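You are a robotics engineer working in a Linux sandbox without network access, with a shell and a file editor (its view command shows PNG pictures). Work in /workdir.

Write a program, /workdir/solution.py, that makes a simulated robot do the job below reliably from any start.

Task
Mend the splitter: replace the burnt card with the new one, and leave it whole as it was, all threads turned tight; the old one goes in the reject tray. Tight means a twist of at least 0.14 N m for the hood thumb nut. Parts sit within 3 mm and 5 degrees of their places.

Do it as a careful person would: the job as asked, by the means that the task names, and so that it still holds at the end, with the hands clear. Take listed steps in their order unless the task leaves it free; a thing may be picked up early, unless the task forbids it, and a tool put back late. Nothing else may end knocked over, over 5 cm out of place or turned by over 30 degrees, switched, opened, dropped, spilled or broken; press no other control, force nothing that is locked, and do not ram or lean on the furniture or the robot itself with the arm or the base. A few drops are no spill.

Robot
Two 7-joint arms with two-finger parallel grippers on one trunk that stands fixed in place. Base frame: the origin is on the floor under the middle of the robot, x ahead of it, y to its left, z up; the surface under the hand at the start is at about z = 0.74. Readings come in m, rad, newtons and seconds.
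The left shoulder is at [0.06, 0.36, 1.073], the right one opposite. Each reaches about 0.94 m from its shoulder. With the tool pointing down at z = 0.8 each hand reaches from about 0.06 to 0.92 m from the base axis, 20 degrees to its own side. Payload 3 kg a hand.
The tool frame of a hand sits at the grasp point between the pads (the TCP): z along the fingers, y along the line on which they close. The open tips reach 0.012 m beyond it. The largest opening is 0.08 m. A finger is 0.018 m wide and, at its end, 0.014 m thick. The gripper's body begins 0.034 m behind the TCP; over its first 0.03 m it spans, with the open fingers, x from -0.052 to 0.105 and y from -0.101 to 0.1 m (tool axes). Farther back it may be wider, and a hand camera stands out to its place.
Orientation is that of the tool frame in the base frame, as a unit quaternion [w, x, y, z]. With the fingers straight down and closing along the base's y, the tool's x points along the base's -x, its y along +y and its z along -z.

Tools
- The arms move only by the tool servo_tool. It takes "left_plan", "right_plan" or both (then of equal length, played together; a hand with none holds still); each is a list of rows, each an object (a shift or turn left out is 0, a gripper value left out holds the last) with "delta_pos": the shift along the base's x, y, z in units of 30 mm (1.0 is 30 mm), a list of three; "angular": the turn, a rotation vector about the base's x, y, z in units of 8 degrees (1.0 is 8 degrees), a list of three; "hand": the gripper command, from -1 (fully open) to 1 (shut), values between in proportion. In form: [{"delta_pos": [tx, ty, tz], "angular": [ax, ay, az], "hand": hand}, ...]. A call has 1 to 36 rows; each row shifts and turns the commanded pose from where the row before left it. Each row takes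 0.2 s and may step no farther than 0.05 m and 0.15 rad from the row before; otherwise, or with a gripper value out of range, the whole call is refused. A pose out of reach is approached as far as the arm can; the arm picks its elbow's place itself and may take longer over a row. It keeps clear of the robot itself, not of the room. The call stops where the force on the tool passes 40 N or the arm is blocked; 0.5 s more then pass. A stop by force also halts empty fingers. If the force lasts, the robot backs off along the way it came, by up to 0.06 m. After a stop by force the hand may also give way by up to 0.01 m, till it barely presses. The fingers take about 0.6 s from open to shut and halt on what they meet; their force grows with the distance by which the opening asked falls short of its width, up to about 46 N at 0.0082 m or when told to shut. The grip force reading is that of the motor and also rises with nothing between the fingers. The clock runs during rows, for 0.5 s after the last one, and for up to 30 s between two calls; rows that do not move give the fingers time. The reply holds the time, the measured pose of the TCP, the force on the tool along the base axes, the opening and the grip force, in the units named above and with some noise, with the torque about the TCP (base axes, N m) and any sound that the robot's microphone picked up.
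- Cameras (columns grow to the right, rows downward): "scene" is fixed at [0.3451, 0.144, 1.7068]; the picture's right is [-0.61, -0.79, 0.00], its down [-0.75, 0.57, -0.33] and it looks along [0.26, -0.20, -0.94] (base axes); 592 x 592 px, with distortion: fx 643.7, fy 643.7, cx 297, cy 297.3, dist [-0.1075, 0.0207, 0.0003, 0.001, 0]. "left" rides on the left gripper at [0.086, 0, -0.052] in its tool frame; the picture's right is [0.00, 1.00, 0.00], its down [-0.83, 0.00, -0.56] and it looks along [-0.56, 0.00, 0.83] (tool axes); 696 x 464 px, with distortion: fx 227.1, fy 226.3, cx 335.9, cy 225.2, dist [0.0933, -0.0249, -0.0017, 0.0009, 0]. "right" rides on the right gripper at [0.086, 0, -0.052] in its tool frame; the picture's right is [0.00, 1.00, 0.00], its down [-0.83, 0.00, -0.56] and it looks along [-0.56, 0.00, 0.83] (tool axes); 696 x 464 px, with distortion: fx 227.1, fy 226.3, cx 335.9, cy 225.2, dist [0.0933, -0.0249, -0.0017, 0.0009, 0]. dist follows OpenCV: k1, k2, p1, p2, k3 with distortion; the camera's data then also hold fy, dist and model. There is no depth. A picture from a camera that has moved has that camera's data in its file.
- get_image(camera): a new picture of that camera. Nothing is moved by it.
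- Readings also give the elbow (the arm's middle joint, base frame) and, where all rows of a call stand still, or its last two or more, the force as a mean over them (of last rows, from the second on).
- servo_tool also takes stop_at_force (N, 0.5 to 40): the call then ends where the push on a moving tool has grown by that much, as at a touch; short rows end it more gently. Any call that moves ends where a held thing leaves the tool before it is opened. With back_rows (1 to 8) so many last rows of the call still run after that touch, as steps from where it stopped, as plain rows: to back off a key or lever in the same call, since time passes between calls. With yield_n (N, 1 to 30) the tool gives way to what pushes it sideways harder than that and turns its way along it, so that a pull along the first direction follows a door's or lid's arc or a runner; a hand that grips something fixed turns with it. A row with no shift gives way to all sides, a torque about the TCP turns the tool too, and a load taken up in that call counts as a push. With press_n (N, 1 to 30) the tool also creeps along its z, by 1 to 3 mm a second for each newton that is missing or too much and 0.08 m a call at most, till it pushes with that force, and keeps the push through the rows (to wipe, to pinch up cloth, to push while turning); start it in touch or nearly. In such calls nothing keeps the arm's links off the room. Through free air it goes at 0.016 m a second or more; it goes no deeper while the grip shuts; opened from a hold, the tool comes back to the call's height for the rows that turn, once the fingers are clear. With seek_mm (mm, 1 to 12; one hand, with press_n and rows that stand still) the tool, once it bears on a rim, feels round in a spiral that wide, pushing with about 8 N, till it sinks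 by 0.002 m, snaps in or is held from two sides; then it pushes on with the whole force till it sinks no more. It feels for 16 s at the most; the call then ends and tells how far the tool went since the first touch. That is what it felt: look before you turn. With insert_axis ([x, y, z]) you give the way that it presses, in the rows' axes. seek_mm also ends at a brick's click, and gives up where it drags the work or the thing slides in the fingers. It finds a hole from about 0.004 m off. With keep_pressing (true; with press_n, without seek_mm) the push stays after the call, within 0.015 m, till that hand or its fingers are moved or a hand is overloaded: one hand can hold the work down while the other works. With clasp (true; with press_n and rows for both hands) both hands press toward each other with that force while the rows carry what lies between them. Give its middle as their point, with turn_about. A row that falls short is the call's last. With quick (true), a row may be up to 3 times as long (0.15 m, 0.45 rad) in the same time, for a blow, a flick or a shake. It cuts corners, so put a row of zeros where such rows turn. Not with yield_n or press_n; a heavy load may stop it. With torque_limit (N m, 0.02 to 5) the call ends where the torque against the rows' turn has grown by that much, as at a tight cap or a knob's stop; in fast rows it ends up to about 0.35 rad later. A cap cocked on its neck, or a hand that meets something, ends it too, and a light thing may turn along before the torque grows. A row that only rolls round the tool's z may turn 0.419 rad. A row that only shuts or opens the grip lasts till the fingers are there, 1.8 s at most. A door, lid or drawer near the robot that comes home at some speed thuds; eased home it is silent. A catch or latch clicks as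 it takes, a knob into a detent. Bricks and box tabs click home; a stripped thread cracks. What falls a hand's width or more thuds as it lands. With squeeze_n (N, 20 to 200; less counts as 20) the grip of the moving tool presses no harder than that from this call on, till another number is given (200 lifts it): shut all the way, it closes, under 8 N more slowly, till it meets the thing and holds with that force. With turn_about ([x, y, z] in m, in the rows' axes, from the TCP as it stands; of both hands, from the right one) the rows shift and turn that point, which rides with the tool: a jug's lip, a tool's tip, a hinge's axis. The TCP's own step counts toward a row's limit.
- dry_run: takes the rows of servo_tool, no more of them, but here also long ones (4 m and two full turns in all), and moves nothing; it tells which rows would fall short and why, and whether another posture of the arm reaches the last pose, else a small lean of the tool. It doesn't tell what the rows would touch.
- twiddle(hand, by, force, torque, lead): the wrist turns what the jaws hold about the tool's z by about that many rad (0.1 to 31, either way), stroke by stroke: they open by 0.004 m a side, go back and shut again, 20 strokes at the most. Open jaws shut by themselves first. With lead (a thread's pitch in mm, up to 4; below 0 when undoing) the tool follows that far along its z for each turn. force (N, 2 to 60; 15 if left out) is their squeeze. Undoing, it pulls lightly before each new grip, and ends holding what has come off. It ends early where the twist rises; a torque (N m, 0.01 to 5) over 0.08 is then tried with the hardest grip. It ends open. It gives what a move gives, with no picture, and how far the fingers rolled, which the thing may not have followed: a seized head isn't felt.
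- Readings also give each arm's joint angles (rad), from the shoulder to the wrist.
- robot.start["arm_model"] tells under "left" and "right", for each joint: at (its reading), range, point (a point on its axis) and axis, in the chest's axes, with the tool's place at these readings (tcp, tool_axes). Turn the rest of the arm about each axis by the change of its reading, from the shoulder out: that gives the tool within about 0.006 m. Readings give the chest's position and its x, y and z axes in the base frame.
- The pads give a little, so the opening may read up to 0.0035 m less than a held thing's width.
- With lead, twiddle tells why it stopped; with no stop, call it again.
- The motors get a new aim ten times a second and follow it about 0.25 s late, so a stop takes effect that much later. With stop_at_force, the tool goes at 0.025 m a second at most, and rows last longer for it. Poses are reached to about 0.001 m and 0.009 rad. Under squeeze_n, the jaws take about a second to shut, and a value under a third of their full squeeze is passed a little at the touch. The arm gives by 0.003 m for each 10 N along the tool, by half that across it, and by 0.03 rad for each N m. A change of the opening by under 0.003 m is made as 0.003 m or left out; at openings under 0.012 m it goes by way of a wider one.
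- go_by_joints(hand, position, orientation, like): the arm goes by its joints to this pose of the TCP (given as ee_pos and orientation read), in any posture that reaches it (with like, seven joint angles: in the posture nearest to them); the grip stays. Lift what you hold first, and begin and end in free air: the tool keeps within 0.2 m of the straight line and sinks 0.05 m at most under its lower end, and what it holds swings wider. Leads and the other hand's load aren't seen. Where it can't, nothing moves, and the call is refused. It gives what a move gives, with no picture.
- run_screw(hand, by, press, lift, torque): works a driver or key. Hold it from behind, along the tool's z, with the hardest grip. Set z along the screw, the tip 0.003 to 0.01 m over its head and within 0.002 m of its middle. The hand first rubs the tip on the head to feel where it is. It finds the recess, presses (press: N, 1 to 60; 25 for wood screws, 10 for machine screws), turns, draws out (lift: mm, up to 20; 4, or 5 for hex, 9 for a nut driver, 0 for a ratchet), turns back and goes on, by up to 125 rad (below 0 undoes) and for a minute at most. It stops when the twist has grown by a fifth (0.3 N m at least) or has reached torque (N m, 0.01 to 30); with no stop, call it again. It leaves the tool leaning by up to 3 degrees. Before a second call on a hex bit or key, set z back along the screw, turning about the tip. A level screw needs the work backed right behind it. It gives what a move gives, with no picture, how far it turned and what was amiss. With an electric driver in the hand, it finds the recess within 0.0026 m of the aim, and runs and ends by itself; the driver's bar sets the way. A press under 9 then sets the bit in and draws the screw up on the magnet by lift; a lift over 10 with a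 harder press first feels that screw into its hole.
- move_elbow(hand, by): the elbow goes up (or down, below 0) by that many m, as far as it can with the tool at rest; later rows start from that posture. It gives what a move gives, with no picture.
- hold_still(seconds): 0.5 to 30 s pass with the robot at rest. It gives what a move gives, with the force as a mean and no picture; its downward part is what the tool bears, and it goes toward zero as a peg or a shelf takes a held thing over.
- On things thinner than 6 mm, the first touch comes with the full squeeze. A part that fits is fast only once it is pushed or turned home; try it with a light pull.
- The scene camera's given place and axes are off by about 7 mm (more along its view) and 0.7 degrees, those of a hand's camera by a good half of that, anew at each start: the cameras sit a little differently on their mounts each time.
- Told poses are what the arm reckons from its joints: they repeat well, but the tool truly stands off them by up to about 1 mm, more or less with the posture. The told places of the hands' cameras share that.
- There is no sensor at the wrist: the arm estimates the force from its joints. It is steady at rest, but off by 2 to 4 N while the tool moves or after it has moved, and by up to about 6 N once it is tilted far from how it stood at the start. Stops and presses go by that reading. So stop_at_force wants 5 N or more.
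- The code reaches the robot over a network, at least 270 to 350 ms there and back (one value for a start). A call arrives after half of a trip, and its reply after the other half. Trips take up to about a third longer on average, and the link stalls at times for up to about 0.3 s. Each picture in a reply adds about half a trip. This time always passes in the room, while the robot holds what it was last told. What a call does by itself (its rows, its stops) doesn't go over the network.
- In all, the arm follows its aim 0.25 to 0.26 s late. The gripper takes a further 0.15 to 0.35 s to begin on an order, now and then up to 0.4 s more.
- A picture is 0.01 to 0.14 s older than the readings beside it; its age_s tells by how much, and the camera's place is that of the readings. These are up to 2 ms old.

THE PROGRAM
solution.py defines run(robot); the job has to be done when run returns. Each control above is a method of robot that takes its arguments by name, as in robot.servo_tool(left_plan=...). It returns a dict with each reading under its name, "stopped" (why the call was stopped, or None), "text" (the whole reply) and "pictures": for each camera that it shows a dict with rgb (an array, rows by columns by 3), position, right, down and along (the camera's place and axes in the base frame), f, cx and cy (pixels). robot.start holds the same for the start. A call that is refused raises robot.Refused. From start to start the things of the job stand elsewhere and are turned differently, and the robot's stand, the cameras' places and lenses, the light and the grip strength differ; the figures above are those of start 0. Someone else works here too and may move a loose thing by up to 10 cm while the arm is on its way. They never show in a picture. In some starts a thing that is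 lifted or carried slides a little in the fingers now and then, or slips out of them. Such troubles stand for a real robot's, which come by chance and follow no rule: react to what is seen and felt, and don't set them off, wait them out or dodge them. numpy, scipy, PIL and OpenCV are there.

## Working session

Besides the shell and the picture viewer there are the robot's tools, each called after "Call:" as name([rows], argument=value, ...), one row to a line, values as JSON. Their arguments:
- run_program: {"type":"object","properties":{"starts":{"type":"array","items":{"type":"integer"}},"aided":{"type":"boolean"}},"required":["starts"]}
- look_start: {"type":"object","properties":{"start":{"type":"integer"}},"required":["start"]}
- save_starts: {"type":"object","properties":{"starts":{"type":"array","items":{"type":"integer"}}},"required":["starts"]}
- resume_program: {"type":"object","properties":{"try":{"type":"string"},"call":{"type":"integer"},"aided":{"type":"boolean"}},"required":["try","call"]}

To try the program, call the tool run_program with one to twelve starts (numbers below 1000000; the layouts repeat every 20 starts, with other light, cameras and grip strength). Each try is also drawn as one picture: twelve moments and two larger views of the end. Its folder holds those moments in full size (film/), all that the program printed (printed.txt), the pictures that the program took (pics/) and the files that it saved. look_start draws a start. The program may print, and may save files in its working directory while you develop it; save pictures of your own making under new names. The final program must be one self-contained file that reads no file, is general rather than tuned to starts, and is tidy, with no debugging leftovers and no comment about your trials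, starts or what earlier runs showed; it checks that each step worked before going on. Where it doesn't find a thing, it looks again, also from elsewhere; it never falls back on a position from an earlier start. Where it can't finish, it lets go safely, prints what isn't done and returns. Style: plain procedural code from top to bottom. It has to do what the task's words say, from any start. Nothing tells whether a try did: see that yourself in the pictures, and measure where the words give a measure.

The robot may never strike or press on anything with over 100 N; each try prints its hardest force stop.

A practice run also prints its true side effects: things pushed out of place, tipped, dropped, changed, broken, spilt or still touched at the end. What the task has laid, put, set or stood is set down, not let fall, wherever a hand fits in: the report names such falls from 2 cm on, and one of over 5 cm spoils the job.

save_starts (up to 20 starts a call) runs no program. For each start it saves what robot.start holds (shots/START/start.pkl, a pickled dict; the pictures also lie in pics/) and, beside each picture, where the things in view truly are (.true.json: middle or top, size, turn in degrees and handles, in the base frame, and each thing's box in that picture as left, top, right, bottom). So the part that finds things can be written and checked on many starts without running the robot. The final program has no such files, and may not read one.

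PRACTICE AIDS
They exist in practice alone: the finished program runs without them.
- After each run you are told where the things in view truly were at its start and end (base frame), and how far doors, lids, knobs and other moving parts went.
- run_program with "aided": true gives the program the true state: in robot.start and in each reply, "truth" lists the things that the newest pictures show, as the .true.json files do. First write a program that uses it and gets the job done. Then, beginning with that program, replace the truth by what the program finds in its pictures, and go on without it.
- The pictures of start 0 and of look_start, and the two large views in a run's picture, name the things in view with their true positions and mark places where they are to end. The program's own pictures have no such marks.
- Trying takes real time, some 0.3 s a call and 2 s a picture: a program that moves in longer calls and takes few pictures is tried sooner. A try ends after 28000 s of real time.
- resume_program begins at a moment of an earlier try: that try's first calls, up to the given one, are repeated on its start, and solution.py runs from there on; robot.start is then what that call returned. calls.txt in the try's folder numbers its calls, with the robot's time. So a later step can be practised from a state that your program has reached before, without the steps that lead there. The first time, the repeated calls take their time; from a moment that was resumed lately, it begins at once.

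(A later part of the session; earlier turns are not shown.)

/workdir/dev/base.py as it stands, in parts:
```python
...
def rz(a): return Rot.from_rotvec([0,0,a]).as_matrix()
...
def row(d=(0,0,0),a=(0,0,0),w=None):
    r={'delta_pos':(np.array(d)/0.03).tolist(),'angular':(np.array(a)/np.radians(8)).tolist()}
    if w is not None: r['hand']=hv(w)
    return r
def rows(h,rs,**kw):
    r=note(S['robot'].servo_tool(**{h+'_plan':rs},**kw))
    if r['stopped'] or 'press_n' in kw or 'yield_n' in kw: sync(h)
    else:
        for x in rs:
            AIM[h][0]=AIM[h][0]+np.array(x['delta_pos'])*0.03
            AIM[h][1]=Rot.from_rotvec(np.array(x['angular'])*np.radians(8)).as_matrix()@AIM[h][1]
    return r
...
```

```bash
cd /workdir; ls; ls dev runs; cat dev/base.py; cat dev/e8.py
```

```text
dev
pics
runs
shots
solution.py
start0
tmp
dev:
base.py
e1.py
e2.py
e3.py
e4.py
e5.py
e6.py
e7.py
e8.py
geo.py
mont.py

runs:
002_start0
003_start0
004_start0
005_start0
006_start12
006_start3
007_start0
008_start0
008_start1
008_start12
008_start13
008_start17
008_start4
009_start0
009_start12
import os, pickle, time
import numpy as np, cv2
np.set_printoptions(suppress=True)
from scipy.spatial.transform import Rotation as Rot

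DOWN = np.array([[-1.,0,0],[0,1,0],[0,0,-1]])
S = {}; AIM={}
def rz(a): return Rot.from_rotvec([0,0,a]).as_matrix()
def ry(a): return Rot.from_rotvec([0,a,0]).as_matrix()
def rx(a): return Rot.from_rotvec([a,0,0]).as_matrix()
def yaw(a): return rz(np.radians(a))@DOWN
def pose(h):
    r=S['last']; q=r[h+'_orientation']
    return np.array(r[h+'_ee_pos']), Rot.from_quat([q[1],q[2],q[3],q[0]]).as_matrix()
def note(r,tag=''):
    if 'left_ee_pos' in r: S['last']=r
    return r
def extra(r): return [l[:110] for l in r['text'].split('\n') if not l.startswith(('left_','right_','chest','time','left j','right j','stops so far'))]
def show(h,tag=''):
    r=S['last']; p,R=pose(h)
    print(f"[{tag}] t={r['time']:.1f} p={np.round(p*1000,1)} rv={np.round(np.degrees(Rot.from_matrix(R@DOWN.T).as_rotvec()),1)} F={r[h+'_force']} Mz={r[h+'_moment'][2]} w={r[h+'_grip_width']} g={r[h+'_grasp_force']} {extra(r) or ''}")
def hv(w): return float(np.clip(1-2*w/0.08,-1,1))
def sync(h): AIM[h]=[*pose(h),1]
def row(d=(0,0,0),a=(0,0,0),w=None):
    r={'delta_pos':(np.array(d)/0.03).tolist(),'angular':(np.array(a)/np.radians(8)).tolist()}
    if w is not None: r['hand']=hv(w)
    return r
def rows(h,rs,**kw):
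    r=note(S['robot'].servo_tool(**{h+'_plan':rs},**kw))
    if r['stopped'] or 'press_n' in kw or 'yield_n' in kw: sync(h)
    else:
        for x in rs:
            AIM[h][0]=AIM[h][0]+np.array(x['delta_pos'])*0.03
            AIM[h][1]=Rot.from_rotvec(np.array(x['angular'])*np.radians(8)).as_matrix()@AIM[h][1]
    return r
def move(h,p=None,R=None,w=None,step=0.04,tail=0,**kw):
    p0,R0,_=AIM[h]
    p=p0 if p is None else np.array(p,float)
    R=R0 if R is None else R
    d=p-p0
    q=Rot.from_matrix(R@R0.T).as_quat(); tws=2*np.arctan2(q[2],q[3])
    q7=S['last'][h+'_joint angles'][6]; sg=1 if h=='left' else -1
    tws=min((tws+k*2*np.pi for k in (-1,0,1)),key=lambda t:abs(q7+sg*t+0.785))
    sw=Rot.from_matrix(R@R0.T@rz(-tws)).as_rotvec()
    lim=0.4 if np.linalg.norm(sw)<0.02 and R0[2,2]<-0.9997 else 0.14
    n=int(max(1,np.ceil(np.linalg.norm(d)/step),np.ceil((abs(tws)+np.linalg.norm(sw))/lim)))
    if lim>0.2 and abs(tws)/n>0.14:
        rs=[row(d/n,R0[:,2]*-tws/n,w) for _ in range(n)]
        R1=Rot.from_rotvec(R0[:,2]*-tws).as_matrix()@R0
        rs.append(row(a=Rot.from_matrix(R@R1.T).as_rotvec()))
    else:
        Rs=[Rot.from_rotvec(sw*i/n).as_matrix()@rz(tws*i/n) for i in range(n+1)]
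        rs=[row(d/n,Rot.from_matrix(Rs[i+1]@Rs[i].T).as_rotvec(),w) for i in range(n)]
    r=rows(h,rs+[row() for _ in range(tail)],**kw)
    if not r['stopped'] and np.linalg.norm(d)>0.01 and not kw:
        AIM[h][2]=min(AIM[h][2]+1,8); k=1/AIM[h][2]; pm,Rm=pose(h)
        AIM[h][0]=AIM[h][0]+k*(pm-AIM[h][0])
        AIM[h][1]=Rot.from_rotvec(k*Rot.from_matrix(Rm@AIM[h][1].T).as_rotvec()).as_matrix()@AIM[h][1]
    return r
def grip(h,w,**kw): return rows(h,[row(w=w)],**kw)
def snap(c,tag):
    r=S['robot'].get_image(camera=c)
    d=dict(r['pictures'][c]); d['truth']=r.get('truth'); d['cam']=c
    if c!='scene': d['tool']=pose(c); d['w']=S['last'][c+'_grip_width']
    pickle.dump(d,open(f'snap_{tag}.pkl','wb'))
    return d
def begin(robot):
    S['robot']=robot; S['last']=robot.start; sync('left'); sync('right')
def truth(name,r=None):
    r=r or S['robot'].start
    return [x for x in r['truth'] if x['name']==name and 'centre' in x]
def tr(d,*names):
    for t in d['truth']:
        if any(n==t['name'] for n in names) and 'centre' in t: print('     T',t['name'],t['centre'],t['yaw'],t['tilt'],t['foot_top_z'])
def tw(h,**kw):
    r=note(S['robot'].twiddle(hand=h,**kw)); sync(h); show(h,'tw'); return r
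CNT=[0]
def look(h,tag,*names):
    CNT[0]+=1
    d=snap(h,f'{CNT[0]:02d}_{tag}'); tr(d,*names); return d
def near(d,name,p):
    ts=truth(name,d)
    return min(ts,key=lambda t:np.linalg.norm(np.array(t['centre'])-p)) if ts else None
def mv(h,*a,**k):
    r=move(h,*a,**k)
    if extra(r) and not 'changed by as much' in str(r['stopped']): show(h,'EVENT'); print('   ',r['stopped'])
    return r
def held(h,lo): return S['last'][h+'_grip_width']>lo
def inhand(h,tag,name):
    d=look(h,tag); p,R=pose(h); t=near(d,name,p)
    if t: print('   inhand',tag,np.round(R.T@(np.array(t['centre'])-p)*1000,1),t['yaw'],t['tilt'],'w',S['last'][h+'_grip_width'],t['centre'])
    else: print('   inhand',tag,'not seen')
    return d,t
def touch(h,z,f=5):
    p=AIM[h][0]; r=mv(h,[p[0],p[1],z],step=0.004,stop_at_force=f); show(h,'touch'); return r
def pick_nut(h,P):
    for i in range(3):
        mv(h,[P[0],P[1]-0.03,0.885],yaw(-90),w=0.036); d=look(h,'nutfar','hood thumb nut')
        t=near(d,'hood thumb nut',P); P=np.array(t['centre'])
        mv(h,[P[0],P[1],P[2]+0.04]); d=look(h,'nutnear')
        t=near(d,'hood thumb nut',P); P=np.array(t['centre'])
        mv(h,[P[0],P[1],P[2]+0.0085],step=0.015); grip(h,0); inhand(h,'nutgrip','hood thumb nut')
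        mv(h,[P[0],P[1],0.88])
        if held(h,0.01): return True
def stroke(h,sg):
    ax=-AIM[h][1][:,2]
    return rows(h,[row(w=0)]+[row([0,0,sg*0.0000667],ax*sg*0.415) for _ in range(10)])
def run(robot):
    begin(robot)
    H=np.array(truth('card hood')[0]['centre']); H[2]=0
    h='left'
    for yw,dx,dy,z in [(0,0.03,0,0.93),(55,0,0,0.90),(-90,0,-0.01,0.9),(-160,-0.01,0,0.92)]:
        mv(h,H+[dx,dy,z],yaw(yw)); d=look(h,'cal')
    H=np.array(truth('card hood',d)[0]['centre']); H[2]=0
    parks=[H+[-0.06,0.17,0.756],H+[-0.06,0.24,0.756]]
    for sg,P in zip((1,-1),parks):
        N=H+[0,0.056*sg,0]
        mv(h,N+[0,0,0.89],yaw(-90),w=0.034); look(h,'overnut')
        mv(h,N+[0,0,0.868]); touch(h,0.855)
        mv(h,N+[0,0,0.8605])
        for i in range(12):
            mv(h,N+[0,0,0.8605+min(i*0.000667,0.005)],yaw(-190),w=0.03)
            stroke(h,1); show(h,'undo')
            if i>=5:
                z=pose(h)[0][2]; r=mv(h,AIM[h][0]+[0,0,0.005],step=0.0025,stop_at_force=6); show(h,'pull')
                if pose(h)[0][2]-z>0.003: break
            grip(h,0.03)
        p,R=pose(h)
        mv(h,p+[0,0,0.012]); inhand(h,'nutoff','hood thumb nut')
        if not held(h,0.01): print('LOST'); look('scene','lost','hood thumb nut'); return
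        mv(h,[P[0],P[1],0.885],yaw(-90)); mv(h,[P[0],P[1],0.785]); inhand(h,'nutdown','hood thumb nut')
        if not held(h,0.01): print('LOST'); look('scene','lost','hood thumb nut'); return
        touch(h,0.758); grip(h,0.034); mv(h,[P[0],P[1],0.89])
    K=H+[0.02,0.24,0]
    for i in range(3):
        mv(h,H+[0,0,0.89],yaw(-90),w=0.08); look(h,'overhood')
        mv(h,H+[0,0,0.835],step=0.02); grip(h,0); inhand(h,'hoodgrip','card hood')
        mv(h,H+[0,0,0.902],step=0.015); inhand(h,'hoodup','card hood')
        if held(h,0.05): break
    mv(h,K+[0,0,0.902]); mv(h,K+[0,0,0.803]); inhand(h,'hooddown','card hood')
    if not held(h,0.05): print('LOST'); look('scene','lost','card hood')
    else: touch(h,0.78,6)
    grip(h,0.08); mv(h,K+[0,0,0.92])
    mv(h,H+[0,0,0.90]); look(h,'cards')
    mv(h,H+[-0.05,0.3,0.98])
    h='right'
    for yw,dx,dy,z in [(0,0.03,0,0.92),(-55,0,0,0.90),(90,0,0.01,0.9),(150,-0.01,0,0.92)]:
        mv(h,H+[dx,dy,z],yaw(yw)); d=look(h,'rcal'); show(h)
    mv(h,H+[0,0,0.9],yaw(0),w=0.014)
    mv(h,H+[0,0,0.862]); look(h,'overburnt')
    mv(h,H+[0,0,0.838],step=0.005,stop_at_force=8); grip(h,0); show(h); inhand(h,'burntgrip','burnt card')
    mv(h,H+[0,0,0.85],step=0.003); mv(h,H+[0,0,0.905],step=0.02); inhand(h,'burntup','burnt card')
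    mv(h,H+[0.03,-0.22,0.905]); d,t=inhand(h,'tray','burnt card'); tr(d,'reject tray')
    t=truth('reject tray',d)[0]; T=np.array(t['centre']); T[2]=0
    a=(t['yaw']+90+90)%180-90
    R=rz(np.radians(a))@rx(np.radians(25))@DOWN
    mv(h,T+[0,0,0.88],R); mv(h,T+[0,0,0.81]); inhand(h,'burntdown','burnt card')
    touch(h,0.785); grip(h,0.02)
    mv(h,AIM[h][0]+rz(np.radians(a))@[0,-0.018,-0.014],step=0.004,stop_at_force=6)
    mv(h,AIM[h][0]+[0,0,0.05]); mv(h,T+[0,0,0.88],yaw(0)); look(h,'intray','burnt card','reject tray')
    C=H+[-0.035,-0.160,0]
    mv(h,C+[0.0,-0.05,0.87],yaw(0),w=0.014); look(h,'newside')
    mv(h,C+[0,0,0.83]); look(h,'newover')
    mv(h,C+[0,0,0.797],step=0.005,stop_at_force=8); grip(h,0); inhand(h,'newgrip','card')
    mv(h,C+[0,0,0.905],step=0.02); inhand(h,'newup','card')
    mv(h,H+[0,0,0.905]); inhand(h,'newhover','card')
    if not held(h,0.0003): print('LOST'); look('scene','lost','card'); return
    mv('left',H+[0,0.19,0.93],rx(np.radians(-20))@yaw(-90)); look('left','side')
    mv(h,H+[0,0,0.856],step=0.02); inhand(h,'newlow','card')
    touch(h,0.835,8)
    for i in range(8):
        F=np.array(S['last'][h+'_force'])
        r=rows(h,[row([F[0]*0.0001-0.0002,F[1]*0.0001-0.00015,-0.0015]),row(),row()]); show(h,'press')
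        if 'snap' in r['text'] or r[h+'_force'][2]>28: break
    grip(h,0.014); show(h); mv(h,H+[0,0,0.89],step=0.02); look(h,'seated','card')
    mv(h,H+[-0.1,-0.33,1.0])
    h='left'
    for i in range(3):
        mv(h,K+[0,0,0.9],yaw(-90),w=0.08); d=look(h,'hoodfar','card hood')
        t=truth('card hood',d)[0]; P=np.array(t['centre'])
        mv(h,P+[0,0,0.07],yaw((t['yaw']+180)%180-180)); look(h,'hoodnear')
        mv(h,P+[0,0,0.014],step=0.02); grip(h,0); inhand(h,'hoodgrip','card hood')
        mv(h,[P[0],P[1],0.902]); 
        if held(h,0.05): break
    mv(h,H+[0.04,0,0.902],yaw(-90)); d,t=inhand(h,'hoodhover','card hood'); tr(d,'splitter chassis')
    if not held(h,0.05): print('LOST'); look('scene','lost','card hood'); return
    H=np.array(truth('splitter chassis',d)[0]['centre'])+[0.002,0,0]; H[2]=0
    off=np.array(t['centre'])-pose(h)[0]; off[2]=0
    mv(h,H-off+[0,0,0.902]); mv(h,H-off+[0,0,0.85],step=0.01,stop_at_force=8); inhand(h,'hoodlow','card hood')
    touch(h,0.828,8); grip(h,0.08); mv(h,H+[0,0,0.9]); look(h,'hoodon','card hood')
    for sg,P in zip((1,-1),parks):
        N=H+[0,0.056*sg,0]
        pick_nut(h,P)
        mv(h,N+[0,0,0.88],yaw(20)); d,t=inhand(h,'nuthover','hood thumb nut')
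        if not held(h,0.01): print('LOST'); look('scene','lost','hood thumb nut'); return
        touch(h,0.858); inhand(h,'nuton','hood thumb nut')
        z0=pose(h)[0][2]
        rows(h,[row(a=[0,0,-0.3])]*12,press_n=4); show(h,'turn')
        z=pose(h)[0][2]; r=mv(h,AIM[h][0]+[0,0,0.005],step=0.0025,stop_at_force=6); show(h,'pull')
        if pose(h)[0][2]-z>0.003: print('NOT ENGAGED'); return
        for i in range(6):
            grip(h,0.03); mv(h,N+[0,0,z0-0.001-i*0.000667],yaw(50),w=0.03)
            stroke(h,-1); show(h,'do')
        grip(h,0.03); inhand(h,'before tw','hood thumb nut'); mv(h,N+[0,0,0.8612],yaw(0),w=0.03)
        for i in range(4):
            r=tw(h,by=31,force=20,torque=0.2,lead=1.0); inhand(h,'tw','hood thumb nut')
            if r['stopped']: print(r['stopped']); break
        mv(h,AIM[h][0]+[0,0,0.03]); mv(h,N+[0,0,0.9],yaw(-90))
    mv(h,H+[0.03,0,0.93],yaw(0)); look(h,'end','hood thumb nut','card hood')
```

```bash
cd /workdir; cat dev/geo.py dev/mont.py; cat shots/0/pics/*scene*.true.json | head -150; nproc; free -g
```

```text
import pickle, numpy as np, cv2
from scipy.spatial.transform import Rotation as Rot
def L(f): return pickle.load(open(f,'rb'))
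def axes(c): return np.array([c['right'],c['down'],c['along']]).T
def proj(c,P,corr=None):
    R=axes(c); t=np.array(c['position'])
    if corr is not None:
        t=t+R@corr[:3]; R=R@Rot.from_rotvec(corr[3:]).as_matrix()
    q=(np.asarray(P)-t)@R
    x=q[...,0]/q[...,2]; y=q[...,1]/q[...,2]
    k1,k2,p1,p2,k3=c['dist']; r=x*x+y*y; g=1+r*(k1+r*(k2+r*k3))
    return np.stack([c['f']*(x*g+2*p1*x*y+p2*(r+2*x*x))+c['cx'], c['fy']*(y*g+p1*(r+2*y*y)+2*p2*x*y)+c['cy']],-1)
def rect(c,o,u,v,nu,nv,res,corr=None):
    a=(np.arange(nu)-(nu-1)/2)*res; b=(np.arange(nv)-(nv-1)/2)*res
    P=np.array(o)+a[None,:,None]*np.array(u)+b[:,None,None]*np.array(v)
    uv=proj(c,P,corr).astype(np.float32)
    return cv2.remap(c['rgb'],uv[...,0],uv[...,1],cv2.INTER_CUBIC)
def grid(im,res,step=0.01):
    im=np.ascontiguousarray(im); h,w=im.shape[:2]; o=im.copy()
    for k in range(-40,41):
        x=int(round((w-1)/2+k*step/res)); y=int(round((h-1)/2+k*step/res))
        col=(255,0,255) if k%5==0 else (255,255,0)
        cv2.line(o,(x,0),(x,h),col,1); cv2.line(o,(0,y),(w,y),col,1)
    return cv2.addWeighted(im,0.7,o,0.3,0)
def save(f,im): cv2.imwrite(f,np.ascontiguousarray(im[...,::-1]))
import sys,cv2,numpy as np,pickle
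def load(f):
    if f.endswith('.pkl'): return pickle.load(open(f,'rb'))['rgb'][...,::-1].copy()
    return cv2.imread(f)
def mont(files,out,cols=2,scale=1.0,crop=None):
    ims=[]
    for f in files:
        a=load(f)
        if crop: a=a[crop[1]:crop[3],crop[0]:crop[2]]
        a=cv2.resize(a,None,fx=scale,fy=scale,interpolation=cv2.INTER_CUBIC if scale>1 else cv2.INTER_AREA)
        cv2.putText(a,'/'.join(f.split('/')[-3:]).replace('runs/','').replace('pics/','').replace('snap_','')[-34:],(3,14),0,0.5,(0,255,255),1)
        ims.append(a)
    h=max(a.shape[0] for a in ims); w=max(a.shape[1] for a in ims)
    ims=[cv2.copyMakeBorder(a,0,h-a.shape[0],0,w-a.shape[1],0) for a in ims]
    while len(ims)%cols: ims.append(np.zeros_like(ims[0]))
    cv2.imwrite(out,np.vstack([np.hstack(ims[i:i+cols]) for i in range(0,len(ims),cols)]))
if __name__=='__main__':
    import argparse
    p=argparse.ArgumentParser(); p.add_argument('files',nargs='+'); p.add_argument('-o',default='tmp/m.png'); p.add_argument('-c',type=int,default=2); p.add_argument('-s',type=float,default=1); p.add_argument('-k',default=None)
    a=p.parse_args(); mont(a.files,a.o,a.c,a.s,[int(x) for x in a.k.split(',')] if a.k else None)
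{"time_s": 0.0, "things": [{"name": "card hood", "centre": [0.615, 0.07, 0.821], "size": [0.136, 0.056, 0.052], "yaw": -90.0, "tilt": 0, "foot_top_z": [0.795, 0.847], "box": [163, 271, 267, 366]}, {"name": "card", "centre": [0.58, -0.093, 0.777], "size": [0.007, 0.044, 0.043], "yaw": -90.0, "tilt": 0, "foot_top_z": [0.756, 0.799], "box": [309, 267, 329, 297]}, {"name": "hood thumb nut", "centre": [0.615, 0.126, 0.852], "size": [0.02, 0.02, 0.011], "yaw": -90.0, "tilt": 0, "foot_top_z": [0.847, 0.858], "box": [173, 327, 188, 342]}, {"name": "hood thumb nut", "centre": [0.615, 0.014, 0.852], "size": [0.02, 0.02, 0.011], "yaw": -90.0, "tilt": 0, "foot_top_z": [0.847, 0.858], "box": [240, 281, 254, 296]}, {"name": "reject tray", "top": [0.655, -0.185, 0.755], "size": [0.102, 0.077], "yaw": -90.0}, {"name": "splitter chassis", "centre": [0.613, 0.07, 0.802], "size": [0.18, 0.114, 0.102], "yaw": -90.0, "tilt": 0, "foot_top_z": [0.751, 0.853], "box": [148, 262, 289, 394]}, {"name": "reject tray", "centre": [0.655, -0.185, 0.762], "size": [0.11, 0.085, 0.022], "yaw": -90.0, "tilt": 0, "foot_top_z": [0.751, 0.773], "box": [294, 180, 378, 257]}, {"name": "repair board", "centre": [0.625, 0.07, 0.751], "size": [0.66, 0.21, 0.023], "yaw": -90.0, "tilt": 0, "foot_top_z": [0.74, 0.763], "box": [99, 166, 423, 473]}]}2
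               total        used        free      shared  buff/cache   available
Mem:               3           0           3           0           0           3
Swap:              0           0           0
```

View /workdir/start0/pics/000_scene.png

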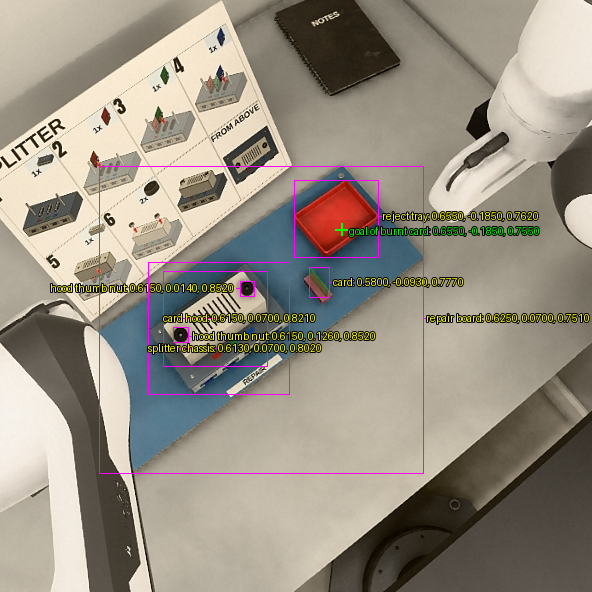

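View /workdir/start0/pics/000_left.png

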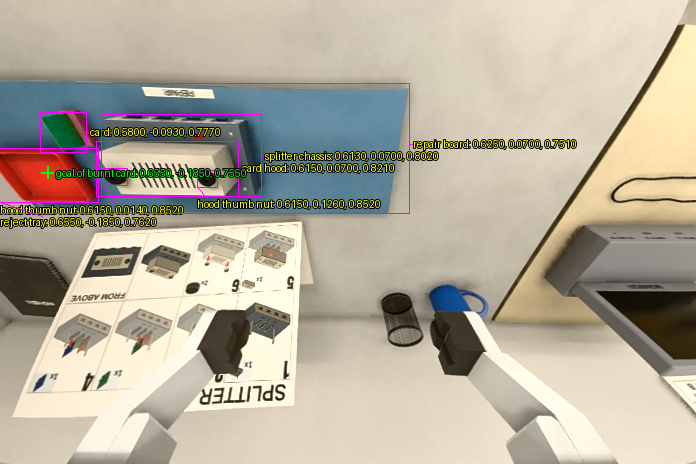

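```bash
cd /workdir; cat runs/009_start0/printed.txt | tail -30; tail -5 runs/009_start0/calls.txt | cut -c1-300; cat runs/008_start0/printed.txt | cut -c1-220 | head -40
```

```text
Traceback (most recent call last):
  File "solution.py", line 113, in run
    mv(h,H+[dx,dy,z],yaw(yw)); d=look(h,'cal')
    ~~^^^^^^^^^^^^^^^^^^^^^^^
  File "solution.py", line 85, in mv
    r=move(h,*a,**k)
  File "solution.py", line 54, in move
    r=rows(h,rs+[row() for _ in range(tail)],**kw)
  File "solution.py", line 29, in rows
    r=note(S['robot'].servo_tool(**{h+'_plan':rs},**kw))
           ~~~~~~~~~~~~~~~~~~~~~^^^^^^^^^^^^^^^^^^^^^^^
Refused: row 1 steps farther than a row can; nothing moved
1 2.3 s servo_tool
2 2.6 s get_image
[touch] t=20.4 p=[615.1 126.2 859. ] rv=[ -0.3  -0.3 -89.8] F=[-0.6, 1.5, 2.0] Mz=-0.01 w=0.0345 g=0.0 ['stopped in row 4 (left hand): the force on the tool changed by as much as was asked; the commanded pose now li']
[tw] t=87.8 p=[615.1 125.7 863.4] rv=[ -0.8   0.4 110.5] F=[-1.0, 1.1, 0.6] Mz=0.06 w=0.0315 g=0.1 ['fingers rolled: -16.057', 'strokes: 6']
[tw] t=162.4 p=[615.  126.3 866.3] rv=[-1.100e+00  1.000e-01  1.109e+02] F=[-0.8, -0.1, 0.9] Mz=-0.04 w=0.0313 g=0.1 ['fingers rolled: -15.708', 'strokes: 6']
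[tw] t=180.5 p=[615.4 126.5 871.1] rv=[-1.300e+00  1.000e-01  1.112e+02] F=[-1.4, -0.4, 0.1] Mz=0.0 w=0.0191 g=16.8 ['fingers rolled: -3.142', 'strokes: 2', 'stopped: it has come off its thread and is still held']
   inhand nutoff [0.1 0.6 8.3] 99.0 0 w 0.0186 [0.615, 0.126, 0.875]
[EVENT] t=184.0 p=[603.7 149.1 884.5] rv=[-1.200e+00  1.000e-01  1.416e+02] F=[-0.5, 0.4, -0.1] Mz=0.1 w=0.0186 g=46.1 ['left hand out of reach, approached as far as the arm can: row 5 (row 5: joint 7 at its end (1 is at
    None
[EVENT] t=185.6 p=[600.9 158.4 857.8] rv=[ -2.6   2.3 141.6] F=[0.5, -0.4, 5.8] Mz=-0.02 w=0.0186 g=46.1 ['stopped in row 3 (left hand): the force on the tool passed its limit at 47 N (the readings are from after the ']
    stopped in row 3 (left hand): the force on the tool passed its limit at 47 N (the readings are from after the stop); the commanded pose is now the measured one
   inhand nutdown [-0.   0.1  8.8] 129.0 2 w 0.0186 [0.601, 0.158, 0.849]
[touch] t=187.5 p=[600.8 158.7 858.1] rv=[ -2.4   2.3 141.7] F=[-0.1, 1.9, 2.9] Mz=-0.08 w=0.0186 g=45.7 ['stopped in row 2 (left hand): the force on the tool changed by as much as was asked; the commanded pose now li']
[EVENT] t=191.7 p=[559.6 220.1 889.2] rv=[ -2.8   1.9 151.6] F=[-1.3, 1.0, -0.5] Mz=0.08 w=0.0338 g=0.0 ['left hand out of reach, approached as far as the arm can: row 2 (row 2: joint 7 at its end (1 is at the should']
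    None
[EVENT] t=193.3 p=[559.6 218.8 888.9] rv=[ -2.8   1.9 151.6] F=[-1.4, 0.8, 0.1] Mz=-0.01 w=0.0338 g=0.2 ['left hand out of reach, approached as far as the arm can: row 1 (row 1: joint 7 at its end (1 is at the should']
    None
[touch] t=195.2 p=[559.9 219.2 871. ] rv=[ -2.7   1.9 151.6] F=[0.2, -0.2, 1.6] Mz=0.03 w=0.0338 g=0.1 
[EVENT] t=196.3 p=[560.2 216.1 870.8] rv=[ -2.8   1.9 151.6] F=[-0.6, 1.2, 1.2] Mz=0.0 w=0.0338 g=0.1 ['left hand out of reach, approached as far as the arm can: row 1 (row 1: joint 7 at its end (1 is at the should']
    None
[tw] t=200.3 p=[560.2 216.2 870.7] rv=[ -2.7   1.9 151.6] F=[-0.5, 1.2, 1.2] Mz=-0.01 w=0.0 g=35.7 ['fingers rolled: 0.0', 'strokes: 0', 'stopped: the jaws are shut, and hold nothing']
   inhand nutoff [ 55.9  -6.  129.1] -139.0 0 w 0.0 [0.616, 0.191, 0.756]
LOST
     T hood thumb nut [0.616, 0.191, 0.756] -139.0 0 [0.751, 0.762]
     T hood thumb nut [0.615, 0.014, 0.852] -90.0 0 [0.847, 0.858]
```

```bash
cd /workdir; python - <<'E'
s=open('dev/base.py').read()
a=s.index("    lim=0.4 if"); b=s.index("    r=rows(h,rs+[row() for _ in range(tail)]")
s=s[:a]+'''    n=int(max(1,np.ceil(np.linalg.norm(d)/step),np.ceil(np.linalg.norm(sw)/0.1)))
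    rs=[]
    if abs(tws)+np.linalg.norm(sw)>0.14*n+0.3 and R0[2,2]<-0.999:
        m=int(np.ceil(abs(tws)/0.41)); rs=[row(a=R0[:,2]*-tws/m,w=w) for _ in range(m)]
        R1=Rot.from_rotvec(R0[:,2]*-tws).as_matrix()@R0
        sw=Rot.from_matrix(R@R1.T).as_rotvec(); tws=0
    n=int(max(n,np.ceil((abs(tws)+np.linalg.norm(sw))/0.14)))
    Rs=[Rot.from_rotvec(sw*i/n).as_matrix()@rz(tws*i/n) for i in range(n+1)]
    rs+=[row(d/n,Rot.from_matrix(Rs[i+1]@Rs[i].T).as_rotvec(),w) for i in range(n)]
'''+s[b:]
open('dev/base.py','w').write(s)
s=open('dev/e8.py').read()
s=s.replace("[row([0,0,sg*0.0000667],ax*sg*0.415) for _ in range(10)]","[row(a=ax*sg*0.415) for _ in range(10)]")
open('dev/e8.py','w').write(s)
E
cat dev/base.py dev/e8.py > solution.py
```

```text
(no output)
```

Call:
run_program(starts=[0,12], aided=true)

```text
start 0: the program ran to its end; ended at 572 s after 263 calls; force stops 0; side effects: none; picture: runs/010_start0/film.png
truly, at the start (base frame, m): card hood middle [0.615, 0.07, 0.821], turned -90.0 degrees; card middle [0.58, -0.093, 0.777], turned -90.0 degrees; hood thumb nut middle [0.615, 0.126, 0.852], turned -90.0 degrees; hood thumb nut middle [0.615, 0.014, 0.852], turned -90.0 degrees; reject tray top [0.655, -0.185, 0.755], turned -90.0 degrees; splitter chassis middle [0.613, 0.07, 0.802], turned -90.0 degrees; reject tray middle [0.655, -0.185, 0.762], turned -90.0 degrees; repair board middle [0.625, 0.07, 0.751], turned -90.0 degrees
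truly, at the end (base frame, m): card hood middle [0.615, 0.07, 0.821], turned -90.0 degrees; hood thumb nut middle [0.615, 0.126, 0.852], turned 20.0 degrees; hood thumb nut middle [0.614, 0.014, 0.852], turned 19.0 degrees; burnt card middle [0.654, -0.189, 0.757], turned 5.0 degrees; reject tray top [0.655, -0.185, 0.755], turned -90.0 degrees; splitter chassis middle [0.612, 0.07, 0.802], turned -91.0 degrees; repair board middle [0.625, 0.07, 0.751], turned -90.0 degrees; splitter leaflet middle [0.864, 0.023, 0.873], turned -86.0 degrees; reject tray middle [0.655, -0.185, 0.762], turned -90.0 degrees
  inhand before tw [-0.1 -0.2  7.3] 29.0 0 w 0.0299 [0.615, 0.126, 0.853]
[tw] t=443.8 p=[614.7 125.8 860.6] rv=[   0.1   -0.  -138.2] F=[-0.2, -0.2, 0.1] Mz=-0.08 w=0.0306 g=0.1 ['fingers rolled: 6.213', 'strokes: 5', 'stopped: the twist at the wrist rose to the torque asked for']
   inhand tw [0.3 0.  8.6] 21.0 0 w 0.0306 [0.615, 0.126, 0.852]
the twist at the wrist rose to the torque asked for
     T hood thumb nut [0.615, 0.126, 0.852] 21.0 0 [0.847, 0.858]
     T hood thumb nut [0.555, 0.31, 0.756] 113.0 0 [0.751, 0.762]
   inhand nutgrip [0.3 0.4 7.8] 113.0 1 w 0.0186 [0.555, 0.31, 0.757]
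   inhand nuthover [-0.2 -0.2  8.1] -137.0 1 w 0.0186 [0.615, 0.014, 0.872]
[touch] t=462.7 p=[614.5  13.9 865.7] rv=[-0.1  0.2 19.9] F=[0.6, 0.0, 1.0] Mz=0.02 w=0.0186 g=46.5 ['stopped in row 6 (left hand): the force on the tool changed by as much as was asked; the commanded pose now li']
   inhand nuton [0.4 0.3 7.7] -137.0 0 w 0.0186 [0.614, 0.014, 0.858]
[turn] t=466.7 p=[614.2  13.7 865.2] rv=[ -0.3   0.  173.6] F=[-2.9, -1.8, 3.8] Mz=-0.02 w=0.0184 g=46.2 
[pull] t=468.3 p=[614.2  13.7 865.2] rv=[ -0.3   0.  173.6] F=[-1.1, -0.7, 1.5] Mz=-0.01 w=0.0184 g=45.0 ['stopped in row 3 (left hand): the force on the tool changed by as much as was asked; the commanded pose now li']
[do] t=476.6 p=[612.8  14.  864.1] rv=[  0.7   0.2 172. ] F=[-9.3, 3.8, 1.3] Mz=-0.1 w=0.0189 g=46.1 
[do] t=485.4 p=[613.3  13.9 863.5] rv=[  0.3   0.5 172.2] F=[-7.9, 0.4, 0.6] Mz=-0.07 w=0.0189 g=46.1 
[do] t=494.2 p=[613.1  14.1 862.3] rv=[  0.5   0.2 172.2] F=[-8.8, 1.9, 0.2] Mz=-0.04 w=0.0186 g=45.9 
[do] t=502.8 p=[613.3  14.2 862.1] rv=[  0.5   0.  172.2] F=[-7.6, 0.5, -0.4] Mz=0.0 w=0.0186 g=46.3 
[do] t=511.3 p=[613.1  14.  860.9] rv=[  0.3   0.  172. ] F=[-9.0, 0.6, 0.6] Mz=0.02 w=0.0189 g=46.4 
[do] t=519.9 p=[613.6  13.9 860.9] rv=[  0.3  -0.2 172.3] F=[-10.2, 1.9, -0.1] Mz=-0.12 w=0.0189 g=45.8 
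   inhand before tw [ 1.3 -0.3  8. ] 28.0 0 w 0.0299 [0.615, 0.014, 0.853]
[tw] t=565.2 p=[613.5  13.6 861.1] rv=[   0.1   -0.  -110.5] F=[-0.4, -0.3, 0.2] Mz=-0.01 w=0.0308 g=0.0 ['fingers rolled: 8.221', 'strokes: 5', 'stopped: the twist at the wrist rose to the torque asked for']
   inhand tw [0.5 0.3 9.1] 19.0 0 w 0.0308 [0.614, 0.014, 0.852]
the twist at the wrist rose to the torque asked for
     T card hood [0.615, 0.07, 0.821] -90.0 0 [0.795, 0.847]
     T hood thumb nut [0.615, 0.126, 0.852] 20.0 0 [0.847, 0.858]
     T hood thumb nut [0.614, 0.014, 0.852] 19.0 0 [0.847, 0.858]

start 12: the program ran to its end; ended at 373 s after 210 calls; force stops 1, the hardest at 42 N; side effects: vs chassis was pushed out of place; picture: runs/010_start12/film.png
truly, at the start (base frame, m): card hood middle [0.715, 0.07, 0.821], turned -90.0 degrees; card middle [0.68, -0.093, 0.777], turned -90.0 degrees; hood thumb nut middle [0.715, 0.126, 0.852], turned -90.0 degrees; hood thumb nut middle [0.715, 0.014, 0.852], turned -90.0 degrees; reject tray top [0.755, -0.185, 0.755], turned -90.0 degrees; reject tray middle [0.755, -0.185, 0.762], turned -90.0 degrees; splitter chassis middle [0.713, 0.07, 0.802], turned -90.0 degrees; repair board middle [0.725, 0.07, 0.751], turned -90.0 degrees
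truly, at the end (base frame, m): card hood middle [0.757, -0.043, 0.812], turned -88.0 degrees; card middle [0.756, -0.154, 0.837], turned -82.0 degrees; card middle [0.712, 0.044, 0.753], turned 9.0 degrees; card middle [0.764, -0.214, 0.837], turned -82.0 degrees; hood thumb nut middle [0.654, 0.238, 0.756], turned 112.0 degrees; hood thumb nut middle [0.655, 0.308, 0.756], turned 112.0 degrees; burnt card middle [0.76, -0.183, 0.839], turned -78.0 degrees; splitter chassis middle [0.758, -0.181, 0.821], turned -82.0 degrees; reject tray middle [0.755, -0.185, 0.762], turned -90.0 degrees; repair board middle [0.725, 0.07, 0.751], turned -90.0 degrees; splitter leaflet middle [0.964, 0.085, 0.873], turned -88.0 degrees
7 p=[713.4  69.5 823.8] rv=[ 0.1  0.1 -0.2] F=[0.2, 0.3, 1.0] Mz=-0.24 w=0.0007 g=50.2 
[press] t=307.2 p=[713.5  69.6 822.6] rv=[ 0.1  0.1 -0.2] F=[0.4, 0.6, 1.4] Mz=-0.09 w=0.0007 g=50.1 
[] t=308.7 p=[713.6  69.6 822.8] rv=[ 0.1  0.1 -0.2] F=[0.5, 0.7, 1.5] Mz=-0.09 w=0.0137 g=0.1 
     T card [0.756, -0.154, 0.837] -82.0 0 [0.816, 0.859]
     T card [0.712, 0.044, 0.753] 9.0 92 [0.746, 0.761]
     T card [0.764, -0.214, 0.837] -82.0 0 [0.816, 0.859]
     T card hood [0.735, 0.31, 0.777] -90.0 0 [0.751, 0.803]
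   inhand hoodgrip [-1.1  0.1 14.2] -90.0 0 w 0.0557 [0.735, 0.309, 0.777]
   inhand hoodhover [-1.3 -0.6 14.6] -90.0 0 w 0.0557 [0.755, 0.069, 0.887]
     T splitter chassis [0.758, -0.181, 0.821] -82.0 0 [0.77, 0.872]
[EVENT] t=329.3 p=[756.  -47.9 901.5] rv=[  0.1  -0.1 -89.9] F=[-2.4, -0.3, -0.9] Mz=0.02 w=0.0557 g=50.3 ['left hand out of reach, approached as far as the arm can: row 4 (row 4: the arm is stretched; short by 0.025 m']
    None
[EVENT] t=331.1 p=[754.6 -52.  883.9] rv=[  0.1  -0.1 -89.9] F=[-1.1, 0.1, 0.5] Mz=-0.03 w=0.0557 g=50.0 ['left hand out of reach, approached as far as the arm can: row 3 (row 3: the arm is stretched; short by 0.01 m ']
    None
   inhand hoodlow [-1.   0.4 13.9] -90.0 0 w 0.0557 [0.755, -0.053, 0.87]
[touch] t=333.7 p=[754.2 -52.2 862.1] rv=[  0.3  -0.3 -89.9] F=[-0.6, 0.5, -0.7] Mz=0.23 w=0.0557 g=49.3 
     T card hood [0.757, -0.043, 0.812] -88.0 37 [0.751, 0.874]
     T hood thumb nut [0.654, 0.238, 0.756] 112.0 0 [0.751, 0.762]
     T hood thumb nut [0.655, 0.308, 0.756] 112.0 0 [0.751, 0.762]
   inhand nutgrip [-15.5   5.1  31.4] 112.0 0 w 0.0 [0.655, 0.308, 0.756]
     T hood thumb nut [0.654, 0.238, 0.756] 112.0 0 [0.751, 0.762]
     T hood thumb nut [0.655, 0.308, 0.756] 112.0 0 [0.751, 0.762]
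   inhand nutgrip [19.7  3.2 21.8] 112.0 0 w 0.0 [0.655, 0.308, 0.756]
     T hood thumb nut [0.654, 0.238, 0.756] 112.0 0 [0.751, 0.762]
     T hood thumb nut [0.655, 0.308, 0.756] 112.0 0 [0.751, 0.762]
   inhand nutgrip [-29.2   0.7  16.7] 112.0 0 w 0.0 [0.654, 0.238, 0.756]
[EVENT] t=372.0 p=[746.9 -64.9 885.9] rv=[ 0.  -0.2 20. ] F=[-0.2, 0.2, -1.5] Mz=0.06 w=0.0 g=38.3 ['left hand out of reach, approached as far as the arm can: row 15 (row 15: the arm is stretched; short by 0.039']
    None
   inhand nuthover [-16.  316.5 129.7] 112.0 0 w 0.0 [0.654, 0.238, 0.756]
LOST
     T hood thumb nut [0.654, 0.238, 0.756] 112.0 0 [0.751, 0.762]
     T hood thumb nut [0.655, 0.308, 0.756] 112.0 0 [0.751, 0.762]
```

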